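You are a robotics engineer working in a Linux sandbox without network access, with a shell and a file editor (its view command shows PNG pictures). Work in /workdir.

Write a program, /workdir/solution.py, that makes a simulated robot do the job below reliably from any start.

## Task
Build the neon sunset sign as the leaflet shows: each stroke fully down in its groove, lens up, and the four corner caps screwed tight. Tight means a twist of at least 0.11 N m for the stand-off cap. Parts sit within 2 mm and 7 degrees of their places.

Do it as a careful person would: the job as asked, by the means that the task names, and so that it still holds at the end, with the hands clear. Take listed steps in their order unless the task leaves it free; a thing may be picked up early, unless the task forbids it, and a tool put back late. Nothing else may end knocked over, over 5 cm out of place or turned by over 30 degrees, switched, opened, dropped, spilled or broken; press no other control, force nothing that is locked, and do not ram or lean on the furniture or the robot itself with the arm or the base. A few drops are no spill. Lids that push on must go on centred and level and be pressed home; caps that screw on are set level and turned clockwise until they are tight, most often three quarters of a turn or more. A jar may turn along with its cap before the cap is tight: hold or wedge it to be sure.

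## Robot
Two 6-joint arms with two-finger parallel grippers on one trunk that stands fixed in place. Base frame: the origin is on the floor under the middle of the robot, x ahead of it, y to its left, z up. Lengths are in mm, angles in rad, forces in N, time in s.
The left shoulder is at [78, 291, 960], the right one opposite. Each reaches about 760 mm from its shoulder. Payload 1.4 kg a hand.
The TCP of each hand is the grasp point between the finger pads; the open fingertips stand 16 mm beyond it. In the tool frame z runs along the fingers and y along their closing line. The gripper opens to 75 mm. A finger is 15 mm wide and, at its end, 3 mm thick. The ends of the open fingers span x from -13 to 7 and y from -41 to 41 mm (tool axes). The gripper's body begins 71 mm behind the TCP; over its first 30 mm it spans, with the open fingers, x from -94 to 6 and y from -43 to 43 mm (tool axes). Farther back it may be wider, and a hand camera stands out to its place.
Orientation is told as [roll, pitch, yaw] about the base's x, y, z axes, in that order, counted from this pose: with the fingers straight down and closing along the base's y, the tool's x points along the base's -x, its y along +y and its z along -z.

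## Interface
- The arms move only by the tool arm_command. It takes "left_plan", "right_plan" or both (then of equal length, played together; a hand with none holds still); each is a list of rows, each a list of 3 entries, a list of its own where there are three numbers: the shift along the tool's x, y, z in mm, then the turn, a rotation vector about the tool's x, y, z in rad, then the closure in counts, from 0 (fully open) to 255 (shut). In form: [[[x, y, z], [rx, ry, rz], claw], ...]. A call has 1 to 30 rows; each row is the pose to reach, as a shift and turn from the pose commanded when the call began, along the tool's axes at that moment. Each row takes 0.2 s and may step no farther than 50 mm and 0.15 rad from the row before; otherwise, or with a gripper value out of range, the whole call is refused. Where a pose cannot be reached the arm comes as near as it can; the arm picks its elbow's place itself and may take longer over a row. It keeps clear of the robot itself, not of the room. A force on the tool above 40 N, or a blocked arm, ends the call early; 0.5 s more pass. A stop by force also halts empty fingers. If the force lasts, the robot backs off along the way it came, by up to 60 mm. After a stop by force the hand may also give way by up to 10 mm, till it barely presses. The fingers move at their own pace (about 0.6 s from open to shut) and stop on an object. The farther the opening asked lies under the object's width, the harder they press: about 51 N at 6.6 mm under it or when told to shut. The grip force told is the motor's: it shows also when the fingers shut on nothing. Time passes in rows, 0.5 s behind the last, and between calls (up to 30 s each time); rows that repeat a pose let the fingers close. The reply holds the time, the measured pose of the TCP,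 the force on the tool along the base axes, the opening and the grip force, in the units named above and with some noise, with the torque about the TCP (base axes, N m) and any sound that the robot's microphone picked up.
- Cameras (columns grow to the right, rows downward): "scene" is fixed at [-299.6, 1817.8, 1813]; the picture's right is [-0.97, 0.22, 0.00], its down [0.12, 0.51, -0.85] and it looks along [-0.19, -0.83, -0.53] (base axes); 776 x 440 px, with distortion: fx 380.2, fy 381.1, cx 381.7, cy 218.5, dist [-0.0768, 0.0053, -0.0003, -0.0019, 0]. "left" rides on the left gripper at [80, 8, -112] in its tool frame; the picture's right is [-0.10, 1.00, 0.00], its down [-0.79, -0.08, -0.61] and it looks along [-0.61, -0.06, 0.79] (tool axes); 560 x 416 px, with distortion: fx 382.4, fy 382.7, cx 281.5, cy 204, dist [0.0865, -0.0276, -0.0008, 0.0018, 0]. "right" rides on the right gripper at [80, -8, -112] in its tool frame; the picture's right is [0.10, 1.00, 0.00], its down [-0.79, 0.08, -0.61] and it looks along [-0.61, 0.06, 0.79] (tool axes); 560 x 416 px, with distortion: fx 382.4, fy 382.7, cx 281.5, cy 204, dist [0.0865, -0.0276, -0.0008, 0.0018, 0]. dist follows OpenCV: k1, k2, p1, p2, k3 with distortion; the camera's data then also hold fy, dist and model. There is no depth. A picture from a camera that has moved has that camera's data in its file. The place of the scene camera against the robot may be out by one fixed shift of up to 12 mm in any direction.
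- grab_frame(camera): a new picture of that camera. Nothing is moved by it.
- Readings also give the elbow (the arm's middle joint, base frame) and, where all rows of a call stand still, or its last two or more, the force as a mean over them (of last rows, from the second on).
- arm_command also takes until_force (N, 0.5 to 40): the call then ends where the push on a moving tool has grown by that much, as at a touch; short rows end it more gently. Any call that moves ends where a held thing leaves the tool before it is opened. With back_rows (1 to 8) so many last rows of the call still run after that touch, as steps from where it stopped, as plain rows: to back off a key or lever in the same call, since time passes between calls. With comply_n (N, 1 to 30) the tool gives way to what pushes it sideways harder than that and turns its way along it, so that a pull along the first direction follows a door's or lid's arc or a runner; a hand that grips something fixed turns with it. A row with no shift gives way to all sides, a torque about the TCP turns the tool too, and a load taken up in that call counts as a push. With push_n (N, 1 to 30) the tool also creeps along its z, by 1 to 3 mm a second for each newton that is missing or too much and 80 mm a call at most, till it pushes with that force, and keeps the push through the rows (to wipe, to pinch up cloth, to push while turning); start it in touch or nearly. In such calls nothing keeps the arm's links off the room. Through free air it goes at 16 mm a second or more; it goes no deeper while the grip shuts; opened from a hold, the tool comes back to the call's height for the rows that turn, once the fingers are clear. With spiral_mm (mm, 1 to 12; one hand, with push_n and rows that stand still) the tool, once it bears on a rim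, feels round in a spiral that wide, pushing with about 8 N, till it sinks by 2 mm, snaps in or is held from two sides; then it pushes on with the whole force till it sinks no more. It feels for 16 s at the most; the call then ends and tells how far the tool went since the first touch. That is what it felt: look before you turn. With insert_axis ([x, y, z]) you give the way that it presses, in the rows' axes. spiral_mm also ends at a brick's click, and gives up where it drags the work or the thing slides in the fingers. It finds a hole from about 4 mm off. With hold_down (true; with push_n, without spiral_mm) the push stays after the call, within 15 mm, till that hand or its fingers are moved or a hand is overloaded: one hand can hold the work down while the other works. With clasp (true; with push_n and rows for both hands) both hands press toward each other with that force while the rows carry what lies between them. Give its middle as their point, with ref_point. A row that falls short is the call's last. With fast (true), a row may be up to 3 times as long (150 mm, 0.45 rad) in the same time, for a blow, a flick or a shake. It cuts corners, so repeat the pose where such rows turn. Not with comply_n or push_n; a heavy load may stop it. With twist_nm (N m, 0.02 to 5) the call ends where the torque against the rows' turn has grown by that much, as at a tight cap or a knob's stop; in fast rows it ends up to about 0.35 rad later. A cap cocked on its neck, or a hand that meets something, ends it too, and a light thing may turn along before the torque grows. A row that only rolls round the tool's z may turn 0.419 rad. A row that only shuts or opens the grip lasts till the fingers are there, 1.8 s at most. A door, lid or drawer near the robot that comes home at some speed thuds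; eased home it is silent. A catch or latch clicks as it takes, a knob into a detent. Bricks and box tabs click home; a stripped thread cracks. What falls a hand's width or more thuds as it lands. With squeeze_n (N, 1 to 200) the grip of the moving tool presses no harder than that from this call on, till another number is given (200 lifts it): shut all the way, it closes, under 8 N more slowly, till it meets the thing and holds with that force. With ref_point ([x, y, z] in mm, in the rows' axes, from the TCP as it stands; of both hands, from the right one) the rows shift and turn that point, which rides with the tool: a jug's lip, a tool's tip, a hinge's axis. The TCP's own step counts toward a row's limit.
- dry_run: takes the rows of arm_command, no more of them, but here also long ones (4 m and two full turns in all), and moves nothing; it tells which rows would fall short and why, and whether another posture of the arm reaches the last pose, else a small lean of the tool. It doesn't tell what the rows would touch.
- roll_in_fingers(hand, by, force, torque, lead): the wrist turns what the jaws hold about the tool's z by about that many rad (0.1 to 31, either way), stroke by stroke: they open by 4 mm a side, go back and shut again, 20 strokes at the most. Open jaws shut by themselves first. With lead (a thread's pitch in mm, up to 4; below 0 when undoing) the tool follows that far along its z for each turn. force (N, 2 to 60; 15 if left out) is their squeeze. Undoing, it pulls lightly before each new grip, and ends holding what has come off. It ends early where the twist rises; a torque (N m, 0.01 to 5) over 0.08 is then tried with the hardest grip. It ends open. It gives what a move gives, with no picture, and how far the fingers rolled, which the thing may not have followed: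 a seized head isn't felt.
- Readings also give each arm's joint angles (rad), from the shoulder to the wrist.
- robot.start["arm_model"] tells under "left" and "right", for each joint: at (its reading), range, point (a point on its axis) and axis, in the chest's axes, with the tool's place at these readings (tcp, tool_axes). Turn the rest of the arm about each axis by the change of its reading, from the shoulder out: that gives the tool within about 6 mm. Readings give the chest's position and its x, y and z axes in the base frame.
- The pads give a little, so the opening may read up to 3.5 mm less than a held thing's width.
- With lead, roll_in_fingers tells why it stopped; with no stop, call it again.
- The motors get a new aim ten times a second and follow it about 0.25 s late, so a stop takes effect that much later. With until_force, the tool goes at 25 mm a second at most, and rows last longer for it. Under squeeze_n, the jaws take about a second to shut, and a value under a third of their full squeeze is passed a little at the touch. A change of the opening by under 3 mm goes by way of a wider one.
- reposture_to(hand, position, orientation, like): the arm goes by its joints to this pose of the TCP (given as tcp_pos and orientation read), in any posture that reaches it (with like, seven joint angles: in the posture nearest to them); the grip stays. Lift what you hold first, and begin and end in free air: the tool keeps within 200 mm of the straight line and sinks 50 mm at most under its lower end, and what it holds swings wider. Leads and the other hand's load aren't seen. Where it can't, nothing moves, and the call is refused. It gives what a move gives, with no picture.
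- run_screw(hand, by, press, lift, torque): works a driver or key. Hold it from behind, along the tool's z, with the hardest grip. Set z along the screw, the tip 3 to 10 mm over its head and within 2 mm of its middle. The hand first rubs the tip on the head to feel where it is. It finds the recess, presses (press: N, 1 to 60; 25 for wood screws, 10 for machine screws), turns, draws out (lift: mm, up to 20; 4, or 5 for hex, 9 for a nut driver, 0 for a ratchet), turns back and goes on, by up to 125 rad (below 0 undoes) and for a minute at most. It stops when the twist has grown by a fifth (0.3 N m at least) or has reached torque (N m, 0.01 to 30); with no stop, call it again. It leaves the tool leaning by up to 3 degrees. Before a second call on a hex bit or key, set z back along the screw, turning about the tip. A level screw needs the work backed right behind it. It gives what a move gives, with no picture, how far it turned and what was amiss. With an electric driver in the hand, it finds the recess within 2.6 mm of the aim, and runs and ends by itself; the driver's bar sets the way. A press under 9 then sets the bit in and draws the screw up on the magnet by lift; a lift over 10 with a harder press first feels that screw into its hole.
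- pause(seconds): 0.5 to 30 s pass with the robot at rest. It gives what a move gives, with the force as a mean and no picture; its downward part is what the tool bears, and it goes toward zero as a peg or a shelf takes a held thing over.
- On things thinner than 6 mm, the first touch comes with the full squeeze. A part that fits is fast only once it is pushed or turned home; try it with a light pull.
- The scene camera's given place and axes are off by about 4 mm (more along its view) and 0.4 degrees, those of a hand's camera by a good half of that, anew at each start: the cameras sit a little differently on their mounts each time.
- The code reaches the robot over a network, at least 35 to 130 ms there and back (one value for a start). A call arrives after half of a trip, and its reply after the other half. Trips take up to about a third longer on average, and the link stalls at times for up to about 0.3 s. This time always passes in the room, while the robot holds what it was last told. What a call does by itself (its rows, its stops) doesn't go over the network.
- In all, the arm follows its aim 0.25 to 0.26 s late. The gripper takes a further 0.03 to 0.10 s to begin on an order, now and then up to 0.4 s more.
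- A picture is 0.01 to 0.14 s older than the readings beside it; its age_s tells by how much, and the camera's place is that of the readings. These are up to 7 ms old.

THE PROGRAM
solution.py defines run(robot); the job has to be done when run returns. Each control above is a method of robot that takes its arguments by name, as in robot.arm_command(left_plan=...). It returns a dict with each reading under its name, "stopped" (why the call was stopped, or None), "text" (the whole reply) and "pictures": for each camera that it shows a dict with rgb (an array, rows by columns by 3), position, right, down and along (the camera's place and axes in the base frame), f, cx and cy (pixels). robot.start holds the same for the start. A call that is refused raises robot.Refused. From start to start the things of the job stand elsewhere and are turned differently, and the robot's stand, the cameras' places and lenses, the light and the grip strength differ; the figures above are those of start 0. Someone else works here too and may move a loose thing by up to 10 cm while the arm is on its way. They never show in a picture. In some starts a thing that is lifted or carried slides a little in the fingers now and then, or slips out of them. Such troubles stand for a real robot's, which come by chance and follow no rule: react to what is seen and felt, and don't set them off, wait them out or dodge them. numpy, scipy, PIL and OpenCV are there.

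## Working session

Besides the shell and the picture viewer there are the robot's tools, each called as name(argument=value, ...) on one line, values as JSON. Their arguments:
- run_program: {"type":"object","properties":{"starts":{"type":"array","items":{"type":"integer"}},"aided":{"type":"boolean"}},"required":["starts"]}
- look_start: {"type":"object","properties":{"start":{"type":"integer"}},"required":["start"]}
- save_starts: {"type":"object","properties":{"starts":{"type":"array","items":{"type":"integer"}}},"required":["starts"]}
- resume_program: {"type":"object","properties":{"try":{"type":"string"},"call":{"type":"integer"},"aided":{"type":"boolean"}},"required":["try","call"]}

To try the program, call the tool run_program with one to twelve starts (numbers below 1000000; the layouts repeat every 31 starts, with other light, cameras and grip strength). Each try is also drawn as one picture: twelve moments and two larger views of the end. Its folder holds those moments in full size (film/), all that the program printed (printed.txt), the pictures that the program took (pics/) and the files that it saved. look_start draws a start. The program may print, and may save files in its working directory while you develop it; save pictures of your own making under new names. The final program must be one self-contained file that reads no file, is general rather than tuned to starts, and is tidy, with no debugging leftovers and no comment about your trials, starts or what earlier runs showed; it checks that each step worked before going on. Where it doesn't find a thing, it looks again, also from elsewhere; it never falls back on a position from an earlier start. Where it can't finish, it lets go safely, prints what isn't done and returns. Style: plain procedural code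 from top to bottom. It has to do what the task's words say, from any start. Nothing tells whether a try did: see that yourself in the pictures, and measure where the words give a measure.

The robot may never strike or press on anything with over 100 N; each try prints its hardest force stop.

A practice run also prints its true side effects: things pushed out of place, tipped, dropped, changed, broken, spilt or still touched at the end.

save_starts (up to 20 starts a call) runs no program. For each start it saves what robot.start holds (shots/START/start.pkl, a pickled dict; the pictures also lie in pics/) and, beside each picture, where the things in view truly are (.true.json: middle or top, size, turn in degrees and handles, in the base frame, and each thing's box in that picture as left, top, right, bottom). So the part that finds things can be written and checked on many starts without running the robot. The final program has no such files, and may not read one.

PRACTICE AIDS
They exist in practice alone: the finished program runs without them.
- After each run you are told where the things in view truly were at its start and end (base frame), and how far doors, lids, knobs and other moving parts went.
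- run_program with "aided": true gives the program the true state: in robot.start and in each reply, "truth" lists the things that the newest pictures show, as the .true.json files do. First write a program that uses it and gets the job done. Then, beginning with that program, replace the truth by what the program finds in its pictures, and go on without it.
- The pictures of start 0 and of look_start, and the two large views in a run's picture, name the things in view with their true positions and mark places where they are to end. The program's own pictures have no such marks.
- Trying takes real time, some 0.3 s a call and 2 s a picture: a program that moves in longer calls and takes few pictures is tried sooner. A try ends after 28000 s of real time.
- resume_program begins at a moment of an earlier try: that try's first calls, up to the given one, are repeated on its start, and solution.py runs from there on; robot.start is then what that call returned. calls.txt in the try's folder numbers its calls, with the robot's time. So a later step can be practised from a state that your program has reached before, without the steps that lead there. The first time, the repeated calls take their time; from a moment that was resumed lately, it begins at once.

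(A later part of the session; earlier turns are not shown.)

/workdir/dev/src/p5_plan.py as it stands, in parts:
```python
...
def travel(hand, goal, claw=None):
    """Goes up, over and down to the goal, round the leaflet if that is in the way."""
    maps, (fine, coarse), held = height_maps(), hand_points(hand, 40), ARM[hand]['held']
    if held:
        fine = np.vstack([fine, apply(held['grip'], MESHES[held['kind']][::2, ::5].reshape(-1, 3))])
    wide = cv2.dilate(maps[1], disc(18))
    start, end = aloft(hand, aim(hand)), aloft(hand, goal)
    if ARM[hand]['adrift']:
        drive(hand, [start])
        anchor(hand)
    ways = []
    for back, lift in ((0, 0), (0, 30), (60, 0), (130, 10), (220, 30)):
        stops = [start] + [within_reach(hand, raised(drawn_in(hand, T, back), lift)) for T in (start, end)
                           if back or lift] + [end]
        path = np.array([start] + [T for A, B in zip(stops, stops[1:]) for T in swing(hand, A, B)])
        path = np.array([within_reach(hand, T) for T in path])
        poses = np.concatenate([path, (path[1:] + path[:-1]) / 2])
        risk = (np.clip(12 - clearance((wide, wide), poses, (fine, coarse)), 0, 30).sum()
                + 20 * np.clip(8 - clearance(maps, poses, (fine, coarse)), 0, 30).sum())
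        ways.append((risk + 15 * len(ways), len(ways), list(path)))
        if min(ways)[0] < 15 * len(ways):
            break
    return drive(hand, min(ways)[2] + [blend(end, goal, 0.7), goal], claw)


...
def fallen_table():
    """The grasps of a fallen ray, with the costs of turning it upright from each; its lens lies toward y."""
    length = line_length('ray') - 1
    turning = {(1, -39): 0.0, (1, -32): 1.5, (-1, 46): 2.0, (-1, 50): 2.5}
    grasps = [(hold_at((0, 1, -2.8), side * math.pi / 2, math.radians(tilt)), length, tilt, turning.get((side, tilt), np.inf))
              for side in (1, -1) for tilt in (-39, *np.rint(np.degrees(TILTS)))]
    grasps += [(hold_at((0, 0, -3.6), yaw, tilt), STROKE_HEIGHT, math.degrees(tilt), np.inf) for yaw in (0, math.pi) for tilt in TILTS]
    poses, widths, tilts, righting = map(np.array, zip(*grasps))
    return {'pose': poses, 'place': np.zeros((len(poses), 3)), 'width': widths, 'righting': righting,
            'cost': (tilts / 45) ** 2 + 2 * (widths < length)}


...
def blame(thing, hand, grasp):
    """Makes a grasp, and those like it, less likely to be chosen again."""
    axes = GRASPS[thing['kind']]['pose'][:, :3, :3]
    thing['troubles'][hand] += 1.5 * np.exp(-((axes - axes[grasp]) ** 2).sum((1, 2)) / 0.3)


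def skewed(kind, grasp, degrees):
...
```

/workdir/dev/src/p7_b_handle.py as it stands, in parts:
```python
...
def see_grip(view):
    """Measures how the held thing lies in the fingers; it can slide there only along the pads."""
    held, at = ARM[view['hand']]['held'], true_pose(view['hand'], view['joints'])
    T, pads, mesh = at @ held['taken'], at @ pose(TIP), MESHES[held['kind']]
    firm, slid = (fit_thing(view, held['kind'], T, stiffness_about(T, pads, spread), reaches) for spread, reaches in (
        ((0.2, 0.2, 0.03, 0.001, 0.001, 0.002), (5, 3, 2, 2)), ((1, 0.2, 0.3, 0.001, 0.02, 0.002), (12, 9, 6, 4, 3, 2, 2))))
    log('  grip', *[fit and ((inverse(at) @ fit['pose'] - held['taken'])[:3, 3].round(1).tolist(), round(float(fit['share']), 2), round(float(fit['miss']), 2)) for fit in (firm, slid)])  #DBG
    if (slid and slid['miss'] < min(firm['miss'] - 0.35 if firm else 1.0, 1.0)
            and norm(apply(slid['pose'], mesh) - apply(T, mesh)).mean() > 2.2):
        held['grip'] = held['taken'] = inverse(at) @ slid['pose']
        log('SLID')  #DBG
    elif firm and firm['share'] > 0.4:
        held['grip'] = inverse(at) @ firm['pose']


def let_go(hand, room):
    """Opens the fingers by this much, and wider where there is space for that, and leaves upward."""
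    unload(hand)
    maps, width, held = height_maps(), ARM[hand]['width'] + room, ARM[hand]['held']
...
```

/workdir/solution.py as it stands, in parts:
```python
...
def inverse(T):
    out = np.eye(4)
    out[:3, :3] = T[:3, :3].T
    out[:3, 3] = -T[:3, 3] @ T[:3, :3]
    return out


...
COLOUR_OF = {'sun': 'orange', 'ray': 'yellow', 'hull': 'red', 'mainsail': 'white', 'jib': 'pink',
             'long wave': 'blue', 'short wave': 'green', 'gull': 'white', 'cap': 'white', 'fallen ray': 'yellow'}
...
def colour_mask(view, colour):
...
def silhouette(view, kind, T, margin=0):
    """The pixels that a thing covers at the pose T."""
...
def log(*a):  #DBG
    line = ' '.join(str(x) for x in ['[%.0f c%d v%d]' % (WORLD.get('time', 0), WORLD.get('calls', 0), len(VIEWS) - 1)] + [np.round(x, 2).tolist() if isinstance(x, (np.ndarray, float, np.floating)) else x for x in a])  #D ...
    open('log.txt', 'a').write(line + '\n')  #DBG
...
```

```bash
cd /workdir/dev; cat src/p3_parts.py; cat t.py
```

```text
# ---------------------------------------------------------------- colours

COLOUR_OF = {'sun': 'orange', 'ray': 'yellow', 'hull': 'red', 'mainsail': 'white', 'jib': 'pink',
             'long wave': 'blue', 'short wave': 'green', 'gull': 'white', 'cap': 'white', 'fallen ray': 'yellow'}

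# Each colour's log ratios of red to green and of green to blue, less those of the table's wood.
HUES = [('wood', 0, 0), ('wood', 0.05, 0.1), ('yellow', 0.02, 0.65), ('yellow', 0.07, 1.3),
        ('orange', 0.45, 0.45), ('orange', 0.62, 0.85), ('red', 0.85, -0.2), ('red', 1.1, -0.08),
        ('pink', 0.45, -0.58), ('pink', 0.62, -0.58), ('blue', -0.62, -0.74), ('blue', -0.82, -0.82),
        ('green', -0.85, 0.06), ('green', -1.08, 0.18), ('white', -0.16, -0.26),
        ('other', -0.27, -0.62), ('other', -1.3, -0.4)]
COLOURS = sorted({name for name, *_ in HUES})


def hue_table():
    a, b = np.meshgrid(np.arange(-100, 101) / 50, np.arange(-100, 101) / 50, indexing='ij')
    nearest = np.argmin([np.hypot(a - hue_a, b - hue_b) for _, hue_a, hue_b in HUES], 0)
    return np.array([COLOURS.index(name) for name, *_ in HUES], np.uint8)[nearest]


HUE_TABLE = hue_table()


def log_ratios(image):
    logs = np.log(image + 2)
    return logs[..., 0] - logs[..., 1], logs[..., 1] - logs[..., 2]


def learn_wood(hand, rgb):
    """Takes the table's colour, as this hand's camera shows it, from a picture with enough of it."""
    image = cv2.blur(rgb.astype(np.float32), (3, 3))
    a, b = log_ratios(image)
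    wood = (image[..., 1] > 70) & (a > 0.05) & (a < 0.35) & (b > 0.2) & (b < 0.55)
    if wood.mean() > 0.2:
        ARM[hand]['wood'] = np.median(image[wood], 0)


def colour_mask(view, colour):
    if 'colours' not in view:
        wood = ARM[view['hand']]['wood']
        a, b = (np.clip(np.rint((ratio - own) * 50), -100, 100).astype(int) + 100
                for ratio, own in zip(log_ratios(view['smooth']), log_ratios(wood)))
        bright = view['smooth'].max(2) > 0.3 * wood.max()
        view['colours'] = np.where(bright, HUE_TABLE[a, b], COLOURS.index('other'))
    return np.uint8(view['colours'] == COLOURS.index(colour))


# ---------------------------------------------------------------- outlines

def stroke_creases(mesh):
    """Points on a stroke's mesh edges, their directions, and the normals of the faces beside them."""
    around = np.roll(mesh, -1, 1) - mesh
    along = np.diff(mesh, axis=0)
    faces = unit(np.cross(around[:-1], along))
    creases = [np.dstack([mesh[:-1] + along / 2, unit(along), faces, np.roll(faces, 1, 1)]).reshape(-1, 12)]
    for end, outward in ((0, -unit(along[0].mean(0))), (-1, unit(along[-1].mean(0)))):
        for corner, edge, face in zip(mesh[end], around[end], faces[end]):
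            count = max(1, round(norm(edge) / 1.6))
            creases += [np.r_[corner + edge * (k + 0.5) / count, unit(edge), face, outward] for k in range(count)]
    return np.vstack(creases).reshape(-1, 4, 3)


def cap_creases():
    """The rim of a cap's bright top, in the form of a stroke's creases."""
    angles = np.linspace(0, 2 * math.pi, 40, endpoint=False)
    out = np.c_[np.cos(angles), np.sin(angles), np.zeros(40)]
    up = np.tile([0, 0, 1.0], (40, 1))
    return np.stack([CAP_TOP_RADIUS * out + CAP_HEIGHT * up, np.cross(up, out),
                     up + 0.01 * out, 0.01 * out - up], 1)


CREASES = {kind: stroke_creases(mesh) for kind, mesh in MESHES.items() if kind != 'cap'}
CREASES['cap'] = cap_creases()
SUNK_CREASES = {kind: stroke_creases(stroke_mesh(kind, SUNK_PROFILE)) for kind in LINES}


def silhouette(view, kind, T, margin=0):
    """The pixels that a thing covers at the pose T."""
    mask = np.zeros(view['free'].shape, np.uint8)
    points = apply(inverse(view['camera']) @ T, MESHES[kind])
    pixels = to_pixels(view, points)
    if points[..., 2].min() > 20 and at_pixels(view['free'], pixels).any():
        for near, far in zip(pixels, pixels[1:]):
            fill_hull(mask, np.vstack([near, far]))
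    return cv2.dilate(mask, np.ones((2 * margin + 1,) * 2, np.uint8)) if margin else mask


def measure_thing(view, kind, relative, reach, free, sunk=False):
    """A thing's outline in the picture: its points, pixel normals and how far off they lie."""
    points, directions, one, other = (SUNK_CREASES if sunk else CREASES)[kind].transpose(1, 0, 2)
    sight = inverse(relative)[:3, 3] - points
    pixels = to_pixels(view, apply(relative, points))
    seen = (((one * sight).sum(1) > 0) != ((other * sight).sum(1) > 0)) & at_pixels(free, pixels)
    if seen.sum() < 8:
        return None
    points, pixels, outward = points[seen], pixels[seen], unit(one + other)[seen]
    tangents = to_pixels(view, apply(relative, points + 0.5 * directions[seen])) - pixels
    normals = unit(tangents[:, ::-1] * [1, -1])
    normals *= np.sign(((to_pixels(view, apply(relative, points + 0.5 * outward)) - pixels) * normals).sum(1))[:, None]
    offsets = np.arange(-reach - 3, reach + 3.01, 0.5)
    places = pixels[:, None] + normals[:, None] * offsets[:, None]
    profile = sample(view['smooth'], places)
    own = sample(colour_mask(view, COLOUR_OF[kind]).astype(np.float32), places)
    change, inside = profile[:, 5:-3] - profile[:, 3:-5], unit(profile[:, :-8])
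    # A change of shade counts for less than a change of hue.
    shade = (change * inside).sum(2) * (0.2 if COLOUR_OF[kind] == 'white' else 0.9) ** 0.5
    strength = np.sqrt(np.maximum((change ** 2).sum(2) - shade ** 2, 0))
    if kind == 'cap':
        bluish = profile[..., 2] - 0.4 * profile[..., 0]
        strength = np.maximum(bluish[:, 3:-5] - bluish[:, 5:-3], 0) * (0.1 + own[:, :-8])
    else:
        strength *= cv2.blur(np.clip(own[:, :-8] - own[:, 8:], 0, 1), (3, 1))
    off, strength = peaks(strength, offsets[4:-4], reach)
    found = (strength > 3) & at_pixels(free, pixels + normals * off[:, None])
    return points[found], normals[found], off[found], seen.sum()


def stiffness_about(T, frame, spread):
    """How firmly the pose T is believed in, from its spread along and about another frame's axes."""
    relative = inverse(frame) @ T
    carry = np.zeros((6, 6))
    carry[:3, :3] = carry[3:, 3:] = relative[:3, :3]
    carry[:3, 3:] = np.cross(np.eye(3), relative[:3, 3]) @ relative[:3, :3]
    return carry.T @ np.diag(1 / np.square(spread)) @ carry


LYING_FLAT = np.diag(1 / np.square([30, 30, 0.05, 0.002, 0.002, 1.0]))


def fit_thing(view, kind, T, stiffness=LYING_FLAT, reaches=(6, 4, 3, 2), free=None, sunk=False):
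    """Refines a thing's pose by its outline; None where it isn't seen."""
    free = view['free'] if free is None else free
    relative, moved = inverse(view['camera']) @ T, np.zeros(6)
    for reach in reaches:
        edges = measure_thing(view, kind, relative, reach, free, sunk)
        if edges is None or len(edges[0]) < 8:
            return None
        points, normals, off, tried = edges
        jacobian = edge_jacobian(view, relative, points, normals)
        step, information = robust_step(jacobian, -off, reach / 3, stiffness, stiffness @ moved)
        relative, moved = relative @ pose(step[:3], step[3:]), moved + step
    misses = np.minimum(np.abs(jacobian @ step - off), 1.5)
    hits = int((misses < 1.0).sum())
    return {'kind': kind, 'pose': view['camera'] @ relative, 'hits': hits, 'share': hits / tried,
            'miss': (misses.sum() + 1.5 * (tried - len(misses))) / tried}


def overlap(view, kind, T, free=None):
    """How well a thing's silhouette and the patch of its colour agree, and how much of it is in sight."""
    free = view['free'] if free is None else free
    if kind == 'cap':
        whole = np.zeros(free.shape, np.uint8)
        fill_hull(whole, project(view, apply(T, CREASES['cap'][:, 0])))
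    else:
        whole = silhouette(view, kind, T)
    own = colour_mask(view, COLOUR_OF[kind]) & free
    near = own & cv2.dilate(whole, np.ones((13, 13), np.uint8))
    return ((whole & own).sum() / max(((whole & free) | near).sum(), 1), (whole & free).sum() / max(whole.sum(), 1))


def ray_fit(view, kind, T, stiffness=LYING_FLAT, yaws=(0, math.pi)):
    """The best fit of an upright or a fallen ray about the pose T, or None."""
    fits = filter(None, [fit_thing(view, kind, T @ flat_pose(0, aside, 0, yaw), stiffness, (10, 7, 5, 3, 2))
                         for aside in (-5, 0, 5) for yaw in yaws])
    return min(fits, key=lambda fit: fit['miss'], default=None)


# ---------------------------------------------------------------- finding loose things

CELL = 1.5


def flat_guesses(view, kind, middle, level):
    """The likeliest upright poses of a stroke whose colour shows round this place."""
    run = np.arange(-66, 67) * CELL
    x, y = np.meshgrid(middle[0] + run, middle[1] + run)
    pixels = project(view, np.dstack([x, y, np.full_like(x, level + 8)]))
    votes = at_pixels(view['free'], pixels) * (2.0 * at_pixels(colour_mask(view, COLOUR_OF[kind]), pixels) - 1)
    eye = view['camera'][:3, 3]
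    parallax = (middle[:2] - eye[:2]) / (eye[2] - level - 8)
    half = min(52, int((norm(MESHES[kind][..., :2]).max() + 8 * norm(parallax)) / CELL) + 3)
    guesses = []
    for yaw in np.radians(np.arange(0, 180 if kind in REVERSIBLE else 360, 8)):
        line = apply(pose(turn=(0, 0, yaw)), MESHES[kind][:, 5])[:, :2]
        template = np.zeros((2 * half + 1,) * 2, np.float32)
        cv2.polylines(template, [np.int32(((line + parallax * z) / CELL + half) * 8) for z in (-6, -2, 1, 4)],
                      False, 1, 4, shift=3)
        _, score, _, (col, row) = cv2.minMaxLoc(cv2.matchTemplate(np.float32(votes), template, cv2.TM_CCORR))
        guesses.append((score / template.sum(), score, x[0, col + half], y[row + half, 0], yaw))
    guesses.sort(key=lambda guess: -guess[1])
    best = guesses[:1] + [guess for guess in guesses if abs(wrap(guess[4] - guesses[0][4])) > 0.3][:1]
    return [flat_pose(x, y, level, yaw) for share, _, x, y, yaw in best if share > 0.2]


def patches(view, colour, level):
    """The middles and lengths, on a level, of the patches of a colour that are of a part's size."""
    mask = cv2.morphologyEx(colour_mask(view, colour) & view['free'], cv2.MORPH_OPEN, np.ones((3, 3), np.uint8))
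    count, labels, stats, _ = cv2.connectedComponentsWithStats(mask)
    found = []
    for label in np.nonzero(stats[1:, cv2.CC_STAT_AREA] >= 30)[0] + 1:
        points = on_level(view, np.argwhere(labels == label)[::3, ::-1], level + 8)
        middle, length = points.mean(0), np.ptp(points, axis=0).max()
        sight = middle - view['camera'][:3, 3]
        if 8 < length < 150 and norm(sight) < 600 and norm(sight[:2]) < -1.7 * sight[2]:
            found.append((middle, length))
    return found


def find_things(view, kinds, level=TABLE_Z, where=lambda place: True):
    """The things of these kinds that stand upright on a level in this view."""
    found = []
    for colour in sorted({COLOUR_OF[kind] for kind in kinds}):
        for middle, length in patches(view, colour, level):
            fits = []
            for kind in kinds:
                if COLOUR_OF[kind] != colour or not where(middle) or kind == 'cap' and length > 40:
                    continue
                if kind == 'cap':
                    top = on_level(view, project(view, middle), level + CAP_HEIGHT)[0]
                    fits.append(fit_thing(view, kind, flat_pose(top[0], top[1], level, 0)))
                elif kind == 'fallen ray':
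                    fits += [ray_fit(view, kind, guess) for guess in flat_guesses(view, 'ray', middle, level)]
                else:
                    fits += [fit_thing(view, kind, guess) for guess in flat_guesses(view, kind, middle, level)]
            fits = [fit for fit in fits if fit and where(fit['pose'][:3, 3] + [0, 0, 8])]
            for fit in fits:
                fit['match'], fit['sight'] = overlap(view, fit['kind'], fit['pose'])
                fit['score'] = fit['match'] * fit['share'] * fit['sight'] ** 0.3
            best = max(fits, key=lambda fit: fit['score'], default=None)
            if best and best['score'] > 0.25:
                found.append(best)
    return found
from ld import *
lib.log=lambda *a:None
def cover(v,kind,T):
    s=cv2.erode(silhouette(v,kind,T),np.ones((3,3),np.uint8))&v['free']
    return (s&colour_mask(v,COLOUR_OF[kind])).sum()/max(s.sum(),1), s.sum()
res={}
for r in sorted(glob.glob('/workdir/runs/01[6789]_*')):
    D=load(r.split('/')[-1]); first=None
    for i,V in enumerate(D['views']):
        held=V['state']['arm'][V['hand']]['held']
        if not held: first=None; continue
        v=getview(D,i); h=v['hand']; held=ARM[h]['held']; k=held['kind']
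        if first is None or first[0]!=k: first=(k,i,held['grip'].copy(),cover(v,k,held_pose(h))); continue
        c=cover(v,k,tool(h)@first[2])
        res.setdefault(k,[]).append((first[3][0],c[0],c[1],r[-11:],i))
for k,r in res.items():
    a=np.array([x[:3] for x in r]); print(k,len(r),'pick',np.percentile(a[:,0],[0,5,50]).round(2),'hover',np.percentile(a[:,1],[0,5,50]).round(2),'n',np.percentile(a[:,2],[0,50]))
    print('    ',[(round(float(x[0]),2),round(float(x[1]),2),x[3],x[4]) for x in sorted(r,key=lambda x:x[1]-x[0])[:5]])
```

```bash
cd /workdir/dev; cp -r src src_v5; python - <<'E'
import re
def sub(f,a,b):
    s=open(f).read(); assert s.count(a)==1,(f,a,s.count(a)); open(f,'w').write(s.replace(a,b))
sub('src/p5_plan.py',"turning = {(1, -39): 0.0, (1, -32): 1.5,","turning = {(1, -32): 0.0, (1, -28): 1.5,")
sub('src/p5_plan.py',"for tilt in (-39, *np.rint","for tilt in (-28, *np.rint")
sub('src/p5_plan.py',"""** 2).sum((1, 2)) / 0.3)
""","""** 2).sum((1, 2)) / 0.3)
    thing['troubles'][hand][grasp] += 1.5
""")
sub('src/p7_b_handle.py','''    """Measures how the held thing lies in the fingers; it can slide there only along the pads."""''','''    """Measures how the held thing lies in the fingers; False if it has slid there too far for that."""''')
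sub('src/p7_b_handle.py','''        held['grip'] = inverse(at) @ firm['pose']
''','''        held['grip'] = inverse(at) @ firm['pose']
    inner = cv2.erode(silhouette(view, held['kind'], at @ held['grip']), np.ones((3, 3), np.uint8)) & view['free']
    shown = (inner & colour_mask(view, COLOUR_OF[held['kind']])).sum() / max(inner.sum(), 1)
    log('  shown', shown, held.get('shown'), 'SLIPPED' if shown <= held.get('shown', 0) - 0.35 else '')  #DBG
    return shown > held.setdefault('shown', shown) - 0.35
''')
sub('src/p7_c_board.py','''        if held:
            see_grip(view)
''','''        if held and not see_grip(view) and held['moves'] < 3:
            return False
''')
E
./mk.sh; python undef.py ../solution.py; cat x_main.py | head -50
```

```text
unused local angles in cap_mesh
unused local width in finger_points
unused local side in finger_points
unused local z in finger_points
unused local thick in finger_points
unused local normals in edge_jacobian
unused local base in edge_jacobian
unused local k in genexpr
unused local a in hue_table
unused local b in hue_table
unused local outward in stroke_creases
unused local corner in stroke_creases
unused local face in stroke_creases
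unused local information in fit_thing
unused local view in ray_fit
unused local kind in ray_fit
unused local T in ray_fit
unused local stiffness in ray_fit
unused local yaws in ray_fit
unused local line in flat_guesses
unused local count in patches
unused local place in lambda
unused local start in unload
unused local end in unload
unused local height in rise
unused local start in settle
unused local spacing in box_points
unused local thick in sections
unused local back in travel
unused local lift in travel
unused local turning in fallen_table
unused local rest in leads_of
unused local yaws in free_places
unused local kind in plan_for
unused local maps in plan_for
unused local kind in known
unused local thing in forget
unused local wanted in take_in
unused local goal in put_down
unused local lag in put_down
unused local kind in any_grasp
unused local grasps in set_aside
unused local maps in move_away
unused local outward in raking_ways
unused local lag in rake
unused local lag in pull_board
unused local finish in fetch
unused local view in tell_sides
unused local hand in lambda
unused local maps in lambda
unused local step in press_in
unused local x in press_in
unused local wider in press_in
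unused local finish in give_back
unused local maps in give_back
unused local step in press_on
unused local plans in trace
unused local turn in too_far
unused globals ['SUNK_PROFILE', '_', 'camera_mount', 'grasp_table', 'leads_of', 'off_seat', 'run', 'stroke_creases', 'time']

def topple(rng):
    table = GRASPS['ray']
    ends = np.where((table['width'] > 8) & (table['pose'][:, 2, 2] < -0.98), 0, np.inf)
    hand = fetch('ray', lambda hand, maps: ends)
    if hand is None: return None
    held = ARM[hand]['held']
    opts = []
    for s in (1, -1):
        grip = held['grip'] @ pose(turn=(s * 0.6, 0, 0))
        g = np.argmin(((table['pose'] - inverse(grip))[:, :3, :3] ** 2).sum((1, 2)))
        maps = height_maps()
        places, _ = free_places('ray', maps)
        c = pose_costs(hand, places @ table['pose'][g], np.full(len(places), 45.0), maps)
        opts += [(grip, g, p) for p in places[c < 1.2]]
    grip, g, place = opts[rng.randrange(len(opts))]
    held.update(grip=grip, taken=grip, grasp=g)
    put_down(hand, place)
    WORLD['things'].pop()
    return place

def work(robot):
    import random
    rng = random.Random(1)
    begin(robot)
    survey()
    arrange_board()
    for k in range(6):
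        if WORLD['time'] > 620: break
        log('GROOVE topple', k)
        place = topple(rng)
        if place is None: continue
        search('ray', place[:3, 3])
        log('TOPPLED', true_near(place[:3, 3]), len(known('fallen ray')))
        for _ in range(3):
            if not known('fallen ray'): break
            ok = stand_up()
            if not ok: log('FAILED stand'); break
            place = WORLD['things'][-1]['pose']; WORLD['things'].pop()
            search('ray', place[:3, 3])
            log('RESULT', true_near(place[:3, 3]), len(known('fallen ray')))
    for groove in (0, 1, 2, 3):
        log('GROOVE', groove, GROOVES[groove][0])
        build_stroke(groove)
        if WORLD['time'] > 700: break
    log('GROOVE check', unseated_grooves())

def run(robot):
    try:
        work(robot)
```

run_program(starts=[8,17,19,23], aided=true)

```text
start 8: the program ran to its end; ended at 2037 s after 1138 calls; force stops 0; side effects: none; picture: runs/020_start8/film.png
truly, at the start (base frame, mm): grooved backboard middle [530.0, -160.0, 760.0], turned -90.0 degrees; neon sun middle [465.0, 201.0, 748.0], turned -20.0 degrees; neon ray middle [685.0, 144.0, 748.0], turned 1.0 degrees; neon ray middle [407.0, 48.0, 748.0], turned -37.0 degrees; neon ray middle [555.0, -537.0, 748.0], turned 157.0 degrees; neon ray middle [457.0, -548.0, 748.0], turned 175.0 degrees; neon ray middle [398.0, -366.0, 748.0], turned -93.0 degrees; neon hull middle [735.0, -501.0, 748.0], turned 100.0 degrees; neon mainsail middle [638.0, 80.0, 748.0], turned -175.0 degrees; neon jib middle [644.0, -489.0, 748.0], turned -92.0 degrees; long neon wave middle [449.0, 281.0, 748.0], turned -164.0 degrees; long neon wave middle [356.0, -503.0, 748.0], turned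 -103.0 degrees; long neon wave middle [682.0, 292.0, 748.0], turned -4.0 degrees; short neon wave middle [510.0, -407.0, 748.0], turned 13.0 degrees; short neon wave middle [355.0, 250.0, 748.0], turned 123.0 degrees; neon gull middle [343.0, -578.0, 748.0], turned 7.0 degrees
truly, at the end (base frame, mm): grooved backboard middle [432.0, -39.0, 760.0], turned -92.0 degrees; neon sun middle [435.0, 27.0, 774.0], turned -92.0 degrees; neon ray middle [487.0, 25.0, 774.0], turned 178.0 degrees; neon ray middle [440.0, 95.0, 774.0], turned -110.0 degrees; neon ray middle [475.0, 68.0, 774.0], turned 34.0 degrees; neon hull middle [404.0, -131.0, 774.0], turned -92.0 degrees; neon mainsail middle [471.0, -160.0, 774.0], turned -92.0 degrees; long neon wave middle [372.0, 64.0, 774.0], turned 88.0 degrees; long neon wave middle [368.0, -36.0, 774.0], turned 88.0 degrees; long neon wave middle [365.0, -136.0, 774.0], turned -92.0 degrees; short neon wave middle [337.0, 16.0, 774.0], turned 88.0 degrees; short neon wave middle [333.0, -85.0, 774.0], turned 88.0 degrees; neon gull middle [524.0, 69.0, 774.0], turned -84.0 degrees; stand-off cap middle [542.0, 110.0, 778.0], turned -127.0 degrees; stand-off cap middle [323.0, -187.0, 778.0], turned -96.0 degrees; stand-off cap middle [529.0, -196.0, 778.0], turned 120.0 degrees
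The sign is built.

start 17: the program ran to its end; ended at 1884 s after 1067 calls; force stops 0; side effects: none; picture: runs/020_start17/film.png
truly, at the start (base frame, mm): grooved backboard middle [524.0, -52.0, 760.0], turned 94.0 degrees; neon sun middle [755.0, 267.0, 748.0], turned 8.0 degrees; neon ray middle [401.0, 346.0, 748.0], turned -23.0 degrees; neon ray middle [302.0, 166.0, 748.0], turned 0.0 degrees; neon ray middle [427.0, -449.0, 748.0], turned -32.0 degrees; neon ray middle [277.0, -266.0, 748.0], turned 2.0 degrees; neon ray middle [767.0, -402.0, 748.0], turned 107.0 degrees; neon hull middle [691.0, -410.0, 748.0], turned -148.0 degrees; neon mainsail middle [511.0, 214.0, 748.0], turned 100.0 degrees; neon jib middle [540.0, -333.0, 748.0], turned -161.0 degrees; long neon wave middle [303.0, 296.0, 748.0], turned 100.0 degrees; long neon wave middle [393.0, -314.0, 748.0], turned 46.0 degrees; long neon wave middle [483.0, 345.0, 748.0], turned 178.0 degrees; short neon wave middle [339.0, -232.0, 748.0], turned -60.0 degrees; short neon wave middle [752.0, 180.0, 748.0], turned -146.0 degrees; neon gull middle [317.0, -423.0, 748.0], turned 31.0 degrees
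truly, at the end (base frame, mm): grooved backboard middle [422.0, -35.0, 760.0], turned 91.0 degrees; neon ray middle [421.0, -170.0, 774.0], turned 73.0 degrees; neon hull middle [445.0, 58.0, 774.0], turned 91.0 degrees; neon mainsail middle [377.0, 85.0, 774.0], turned 91.0 degrees; long neon wave middle [486.0, -34.0, 774.0], turned -89.0 degrees; long neon wave middle [487.0, -134.0, 774.0], turned 91.0 degrees; long neon wave middle [484.0, 65.0, 774.0], turned 91.0 degrees; short neon wave middle [520.0, -84.0, 774.0], turned -90.0 degrees; short neon wave middle [519.0, 16.0, 774.0], turned 91.0 degrees; stand-off cap middle [526.0, -187.0, 778.0], turned 138.0 degrees; stand-off cap middle [523.0, 119.0, 778.0], turned 93.0 degrees; stand-off cap middle [321.0, -189.0, 778.0], turned 17.0 degrees
The sign is built.

start 19: the program ran to its end; ended at 1916 s after 1066 calls; force stops 0; side effects: none; picture: runs/020_start19/film.png
truly, at the start (base frame, mm): grooved backboard middle [535.0, -59.0, 760.0], turned -179.0 degrees; neon sun middle [610.0, 417.0, 748.0], turned -34.0 degrees; neon ray middle [432.0, 369.0, 748.0], turned -3.0 degrees; neon ray middle [339.0, 464.0, 748.0], turned 57.0 degrees; neon ray middle [328.0, -416.0, 748.0], turned -131.0 degrees; neon ray middle [414.0, -415.0, 748.0], turned -1.0 degrees; neon hull middle [669.0, -386.0, 748.0], turned -98.0 degrees; neon mainsail middle [632.0, 125.0, 748.0], turned 8.0 degrees; neon jib middle [567.0, -355.0, 748.0], turned 115.0 degrees; long neon wave middle [520.0, 176.0, 748.0], turned -119.0 degrees; long neon wave middle [479.0, -375.0, 748.0], turned 90.0 degrees; long neon wave middle [399.0, 280.0, 748.0], turned 18.0 degrees; short neon wave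 middle [422.0, -246.0, 748.0], turned 75.0 degrees; short neon wave middle [568.0, 299.0, 748.0], turned -85.0 degrees; neon gull middle [363.0, -280.0, 748.0], turned 22.0 degrees; neon gull middle [378.0, 203.0, 748.0], turned -159.0 degrees
truly, at the end (base frame, mm): grooved backboard middle [432.0, -86.0, 760.0], turned 92.0 degrees; neon sun middle [434.0, -151.0, 774.0], turned 91.0 degrees; neon ray middle [433.0, -220.0, 774.0], turned -106.0 degrees; neon ray middle [793.0, -210.0, 748.0], turned -44.0 degrees; neon ray middle [397.0, -195.0, 774.0], turned -142.0 degrees; neon hull middle [454.0, 8.0, 774.0], turned 91.0 degrees; neon mainsail middle [386.0, 34.0, 774.0], turned 92.0 degrees; neon jib middle [393.0, -28.0, 774.0], turned 92.0 degrees; long neon wave middle [495.0, -84.0, 774.0], turned 92.0 degrees; long neon wave middle [498.0, -184.0, 774.0], turned 92.0 degrees; long neon wave middle [493.0, 16.0, 774.0], turned -88.0 degrees; short neon wave middle [531.0, -133.0, 774.0], turned 92.0 degrees; short neon wave middle [528.0, -33.0, 774.0], turned -88.0 degrees; neon gull middle [348.0, -199.0, 774.0], turned 100.0 degrees; stand-off cap middle [531.0, 70.0, 778.0], turned -57.0 degrees; stand-off cap middle [333.0, -241.0, 778.0], turned 52.0 degrees
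Not done: ray (step 5), ray (step 6)

start 23: the program ran to its end; ended at 1766 s after 959 calls; force stops 0; side effects: none; picture: runs/020_start23/film.png
truly, at the start (base frame, mm): grooved backboard middle [428.0, -93.0, 760.0], turned -94.0 degrees; neon sun middle [345.0, 173.0, 748.0], turned 2.0 degrees; neon ray middle [263.0, 61.0, 748.0], turned -7.0 degrees; neon ray middle [312.0, -493.0, 748.0], turned 91.0 degrees; neon ray middle [637.0, -410.0, 748.0], turned -97.0 degrees; neon ray middle [473.0, -403.0, 748.0], turned -66.0 degrees; neon hull middle [389.0, -370.0, 748.0], turned 107.0 degrees; neon mainsail middle [546.0, 158.0, 748.0], turned -134.0 degrees; neon jib middle [527.0, -367.0, 748.0], turned 11.0 degrees; long neon wave middle [426.0, 152.0, 748.0], turned 86.0 degrees; long neon wave middle [729.0, -457.0, 748.0], turned -107.0 degrees; long neon wave middle [650.0, 311.0, 748.0], turned -49.0 degrees; short neon wave middle [273.0, -418.0, 748.0], turned 156.0 degrees; short neon wave middle [439.0, 339.0, 748.0], turned 117.0 degrees; neon gull middle [505.0, -467.0, 748.0], turned -51.0 degrees; stand-off cap middle [468.0, -327.0, 747.0], turned -74.0 degrees
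truly, at the end (base frame, mm): grooved backboard middle [427.0, -88.0, 760.0], turned -95.0 degrees; neon sun middle [432.0, -23.0, 774.0], turned -95.0 degrees; neon ray middle [483.0, -27.0, 774.0], turned 175.0 degrees; neon ray middle [467.0, -68.0, 774.0], turned 139.0 degrees; neon ray middle [474.0, 17.0, 774.0], turned -148.0 degrees; neon ray middle [429.0, -91.0, 774.0], turned -77.0 degrees; neon ray middle [439.0, 45.0, 774.0], turned 67.0 degrees; neon hull middle [395.0, -179.0, 774.0], turned -94.0 degrees; neon mainsail middle [460.0, -212.0, 774.0], turned -94.0 degrees; neon jib middle [459.0, -150.0, 774.0], turned -95.0 degrees; long neon wave middle [371.0, 16.0, 774.0], turned 85.0 degrees; long neon wave middle [355.0, -183.0, 774.0], turned 85.0 degrees; long neon wave middle [363.0, -84.0, 774.0], turned -95.0 degrees; short neon wave middle [325.0, -131.0, 774.0], turned -95.0 degrees; neon gull middle [511.0, -103.0, 774.0], turned -105.0 degrees; neon gull middle [523.0, 16.0, 774.0], turned -87.0 degrees
The sign is built.
```

```bash
cd /workdir/dev; python ins.py '020_*' | cut -c1-200 | head -120
```

```text
== 020_start17
 AWAY@v30 AWAY@v34 AWAY@v38 AWAY@v42 AWAY@v46 PULL@v50 PULL@v52
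 255 0 sun: P(stage) P W(-92,-1,p9,r14,c1.24) t-2.6 t-2.6 F-4.4 off0.56
 326 1 ray: P W(0,1,p9,r14,c0.63) t-4.9 F-5.0 off0.73
 359 2 ray: P W(180,1,p9,r14,c0.64) t-5.0 F-4.8 off0.45
 389 3 ray: P W(0,1,p9,r14,c0.72) t-4.9 F-5.9 off0.21
 427 4 ray: P W(180,1,p9,r14,c0.62) t-4.0 F-4.8 off0.62
 460 5 ray: P(None) P P RAKE@v89 SEARCH@v93 P(stage) P P W(180,1,p9,r14,c0.69) t-5.0 F-5.7 off0.9
 570 6 hull: P(stage) SEARCH@v105 P(stage) P W(52,-1,p9,r14,c1.45) t-4.3 F-4.3 off0.74
 635 7 mainsail: P W(90,1,p9,r14,c0.39) t-3.5 F-4.7 off0.69
 663 8 jib: P(stage) P(stage) P(stage) P RAKE@v129 SEARCH@v133 P W(0,-1,p9,r14,c1.1) t-3.6 F-4.2 off0.15
 772 9 long wave: P W(-20,1,p9,r14,c1.25) SLID@v144 t-4.7 F-6.8 off1.69 off1.17
 814 10 long wave: P W(160,1,p9,r14,c0.72) t-5.1 F-6.1 off0.75
 857 11 long wave: P W(160,1,p9,r14,c1.28) t-6.0 F-6.7 off0.88
 889 12 short wave: P W(-20,1,p9,r14,c3.47) t-4.3 F-5.4 off0.94
 926 13 short wave: P(stage) P P W(160,1,p9,r14,c2.06) t-4.5 F-4.9 off0.79
 995 14 gull: P W(143,1,p9,r14,c0.45) t-4.6 F-5.4 off0.76
1029 15 gull: P SEARCH@v178 P W(37,-1,p9,r14,c0.55) t-4.0 F-4.4 off0.52 off0.54 off0.65 off0.59 off0.43 offinf off1.14 off0.85 off0.11 off0.62 off0.78 off0.49 off0.68 off0.81 off0.11 off1.03 off0.8 of
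1187 STUD 0: P t5.3 F5.0 h3.5 TURNING@v212 h-0.1
1337 STUD 1: P t3.5 F3.6 h4.1 TURNING@v224 h-0.7 h-2.2 h-0.1
1513 STUD 2: P t4.0 F3.7 h3.6 TURNING@v236 h-0.3
1686 STUD 3: P t3.4 F2.9 h4.1 h3.0 TURNING@v247 h-0.4 off0.53 off0.55 off0.42 off0.26 offinf off1.64 off0.99 off0.11 off0.48 off0.67 off0.42 off0.44 off0.57 off0.51 offinf off1.97 off0.71 off0.57 off0
== 020_start19
 AWAY@v30 AWAY@v34 AWAY@v38 AWAY@v42 AWAY@v46 PULL@v50 PULL@v52 PULL@v54 PULL@v56
 293 0 sun: P(stage) P W(-88,1,p9,r14,c1.22) t-4.1 F-5.0 off0.43
 355 1 ray: P W(180,-1,p9,r14,c1.18) t-6.1 F-7.2 off0.53
 388 2 ray: P W(0,-1,p9,r14,c0.75) t-5.1 F-5.8 off0.74
 421 3 ray: P(stage) P W(180,1,p9,r14,c0.68) t-5.6 F-5.0 off0.57
 482 4 ray: P(stage) SEARCH@v87 P(None) AWAY@v89 AWAY@v93 AWAY@v97 PULL@v101 PULL@v103 PULL@v105 PULL@v107 P(None) FAILED@v113
 636 5 ray: P(None) FAILED@v114
 638 6 hull: P(stage) P W(121,1,p9,r14,c1.47) t-0.4 t-1.6 t-0.5 t-0.5 NOT_DOWN@v122 W(121,1,p9,r14,c2.67) t-5.7 F-5.2 off1.62 off0.65
 722 7 mainsail: P(stage) P W(90,1,p9,r14,c1.01) t-4.1 F-4.7 off1.49 off1.64
 781 8 jib: P W(56,1,p9,r14,c1.19) t-4.5 F-5.4 off0.69
 817 9 long wave: P W(-20,1,p9,r14,c1.22) t-1.3 t-5.2 F-4.6 off0.89
 855 10 long wave: P W(160,1,p9,r14,c2.04) t-5.4 F-7.0 off0.99
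 901 11 long wave: P W(160,1,p9,r14,c1.2) t-4.0 F-5.4 off0.63
 935 12 short wave: P W(-20,1,p9,r14,c1.04) t-4.5 F-6.2 off1.39
 977 13 short wave: P W(-20,1,p9,r14,c3.73) t-5.3 F-4.9 off0.72
1013 14 gull: P W(143,1,p9,r14,c0.49) t-3.6 F-5.2 off2.4 off1.88 off0.36
1057 15 gull: P W(37,-1,p9,r14,c0.45) t-2.9 F-4.3 off0.69 off0.64 off0.77 off0.84 offinf off0.88 off0.54 off2.26 off0.71 off0.66 off0.6 offinf off1.25 off0.8 off0.98 off0.58 off2.27 off0.85 off0.63 of
1127 STUD 0: P P t7.7 t8.4 t8.0 t8.7 t8.7 t8.8 t8.8 t14.2 t13.3 NOT_ON@v192 SLID@v193 t6.9 F5.9 h4.1 TURNING@v194 h-0.0
1359 STUD 1: P t4.3 F4.2 h3.6 TURNING@v204 h-4.3 h-3.5 h-0.5
1539 STUD 2: P t8.9 t6.3 F4.4 h4.6 TURNING@v216 h0.7
1698 STUD 3: P t4.8 F4.4 h2.7 h3.0 TURNING@v227 h-1.4 off0.68 off0.69 off0.75 offinf off1.5 off0.6 off0.63 off0.51 off0.3 off0.82 offinf off0.56 off1.25 off2.09 offinf off0.87 off0.63 off1.01 off0.79 
== 020_start23

 105 0 sun: P W(-92,-1,p9,r14,c1.08) t-5.4 F-5.0 off1.45 off0.68
 144 1 ray: P W(0,1,p9,r14,c0.76) t-4.8 F-5.8 off0.44
 182 2 ray: P W(0,1,p9,r14,c0.6) t-5.6 F-6.6 off0.74
 219 3 ray: P W(180,-1,p9,r14,c0.75) t-0.3 t-0.3 t-1.0 t-1.9 NOT_DOWN@v50 W(0,1,p9,r14,c0.75) t-2.1 t-0.3 t-1.8 t-1.8 NOT_DOWN@v51 P W(180,1,p9,r14,c0.73) t-5.1 F-5.3 off0.32
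 321 4 ray: P W(0,1,p9,r14,c0.94) t-4.3 F-4.0 off0.5
 356 5 ray: P W(180,1,p9,r14,c0.71) t-4.4 F-4.1 off0.75
 388 6 hull: P W(121,1,p9,r14,c1.39) t-4.3 F-5.7 off0.69
 425 7 mainsail: P(stage) P W(90,1,p9,r14,c1.22) t-4.3 F-5.2 off0.72
 486 8 jib: P(stage) P RAKE@v88 SEARCH@v92 P(stage) P W(0,-1,p9,r14,c1.07) t-4.7 F-5.2 off0.58
 613 9 long wave: P W(-20,1,p9,r14,c1.23) t-6.8 F-5.5 F-5.8 off1.01
 655 10 long wave: P W(160,1,p9,r14,c1.29) t-7.8 NOT_DOWN@v111 W(160,1,p9,r14,c2.49) t-4.9 F-8.4 off0.67
 700 11 long wave: P(stage) P W(-20,1,p9,r14,c1.32) t-5.3 F-6.2 off0.79
 763 12 short wave: P W(-20,1,p9,r14,c0.94) t-4.7 F-7.2 off0.56
 798 13 short wave: P W(160,1,p9,r14,c0.98) t-5.5 F-6.0 off0.6
 835 14 gull: P W(37,-1,p9,r14,c0.62) t-6.0 F-5.9 off0.77
 872 15 gull: P W(37,-1,p9,r14,c0.66) t-6.4 F-7.3 off0.91 off0.44 off0.67 off0.57 off0.25 off0.82 off1.31 off0.97 off0.13 off0.53 off0.75 off0.15 off0.34 off0.7 off0.68 off0.42 off0.84 off0.75
 934 STUD 2: P t9.5 t5.5 F4.5 h3.5 TURNING@v153 h6.0 h-0.3
1138 STUD 3: P t10.4 t11.3 t11.0 t10.8 t10.8 t11.4 t11.1 t10.6 t11.6 NOT_ON@v167 t11.2 t10.8 t10.7 t11.3 t11.0 t10.8 t11.6 t10.9 t7.0 F6.1 h3.9 h3.9 TURNING@v170 h-1.6
1407 STUD 0: P t4.9 F3.8 h1.0 TURNING@v186 h-0.4
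1574 STUD 1: P t7.5 t7.5 t7.7 t5.5 F2.8 h2.3 TURNING@v196 h-0.3 off0.58 off0.51 off0.38 off0.8 off1.93 off0.56 off0.45 off0.87 off0.33 off0.14 off0.96 off0.69 off0.24 off0.6 off0.73 off0.71 off0.42 en
== 020_start8
 AWAY@v30 AWAY@v31 AWAY@v35 AWAY@v39 AWAY@v43 AWAY@v47 AWAY@v48 PULL@v52 PULL@v54 PULL@v56
 266 0 sun: P W(-92,-1,p9,r14,c1.04) t-5.4 F-5.0 off0.76
 301 1 ray: P W(180,-1,p9,r14,c0.77) t-4.7 F-5.0 off0.8
 338 2 ray: P W(0,-1,p9,r14,c0.61) t-4.3 F-5.7 off0.92
 373 3 ray: P P W(180,-1,p9,r14,c0.69) t-4.8 F-5.2 off0.34
 423 4 ray: P(stage) P W(0,1,p9,r14,c0.61) t-3.8 F-5.0 off0.81
 479 5 ray: P(stage) P STAND@v99 P W(0,1,p9,r14,c0.75) t-3.0 F-3.3 off0.47
 572 6 hull: P(stage) P W(121,1,p9,r14,c1.37) t-4.4 F-5.2 off0.69
 631 7 mainsail: P(stage) P W(90,1,p9,r14,c4.48) t-4.8 F-5.9 off0.92
 683 8 jib: P W(56,1,p9,r14,c1.92) t-6.2 F-5.8 off0.28
 724 9 long wave: P W(160,1,p9,r14,c1.25) t-4.8 F-5.2 off0.79
 760 10 long wave: P W(-20,1,p9,r14,c1.19) t-5.8 F-6.1 off0.84
 800 11 long wave: P W(-20,1,p9,r14,c2.2) t-4.9 F-6.3 off1.16
 837 12 short wave: P W(160,1,p9,r14,c0.89) t-6.6 F-7.0 off1.1
 880 13 short wave: P W(-20,1,p9,r14,c1.01) t-6.2 F-5.8 off0.66
 915 14 gull: P W(37,-1,p9,r14,c0.68) t-4.2 F-5.6 off0.7
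 947 15 gull: P(stage) P W(143,1,p9,r14,c0.61) t-5.0 F-6.2 off0.74 off0.38 off0.4 off0.45 off0.45 off0.35 off2.28 off0.98 off0.37 off0.4 off0.74 off1.26 off0.34 off0.94 off0.77 off1.2 off0.87 off0.42 
1024 STUD 2: P t4.9 F4.5 h3.5 TURNING@v178 h-0.0
1176 STUD 3: P t4.5 F1.1 NOT_ON@v187 t7.9 t10.8 t10.8 t11.0 t10.7 t10.9 t11.1 t10.6 t7.4 NOT_ON@v188 P t11.6 t11.3 t11.3 t12.1 t11.3 t11.4 t11.5 t11.3 t8.2 NOT_ON@v193 t7.0 F1.6 NOT_ON@v194 P t11.1 t1
1698 STUD 0: P t4.1 F3.8 h3.2 TURNING@v223 h-0.1
1854 STUD 1: P t3.7 F3.5 h3.0 h3.3 TURNING@v234 h0.8 off0.31 off0.25 off0.45 off0.45 off0.49 off0.68 off0.37 off0.34 off0.59 off0.92 off0.21 off0.74 off1.25 off1.02 off1.38 off0.64 off1.3 off0.82 off0
```

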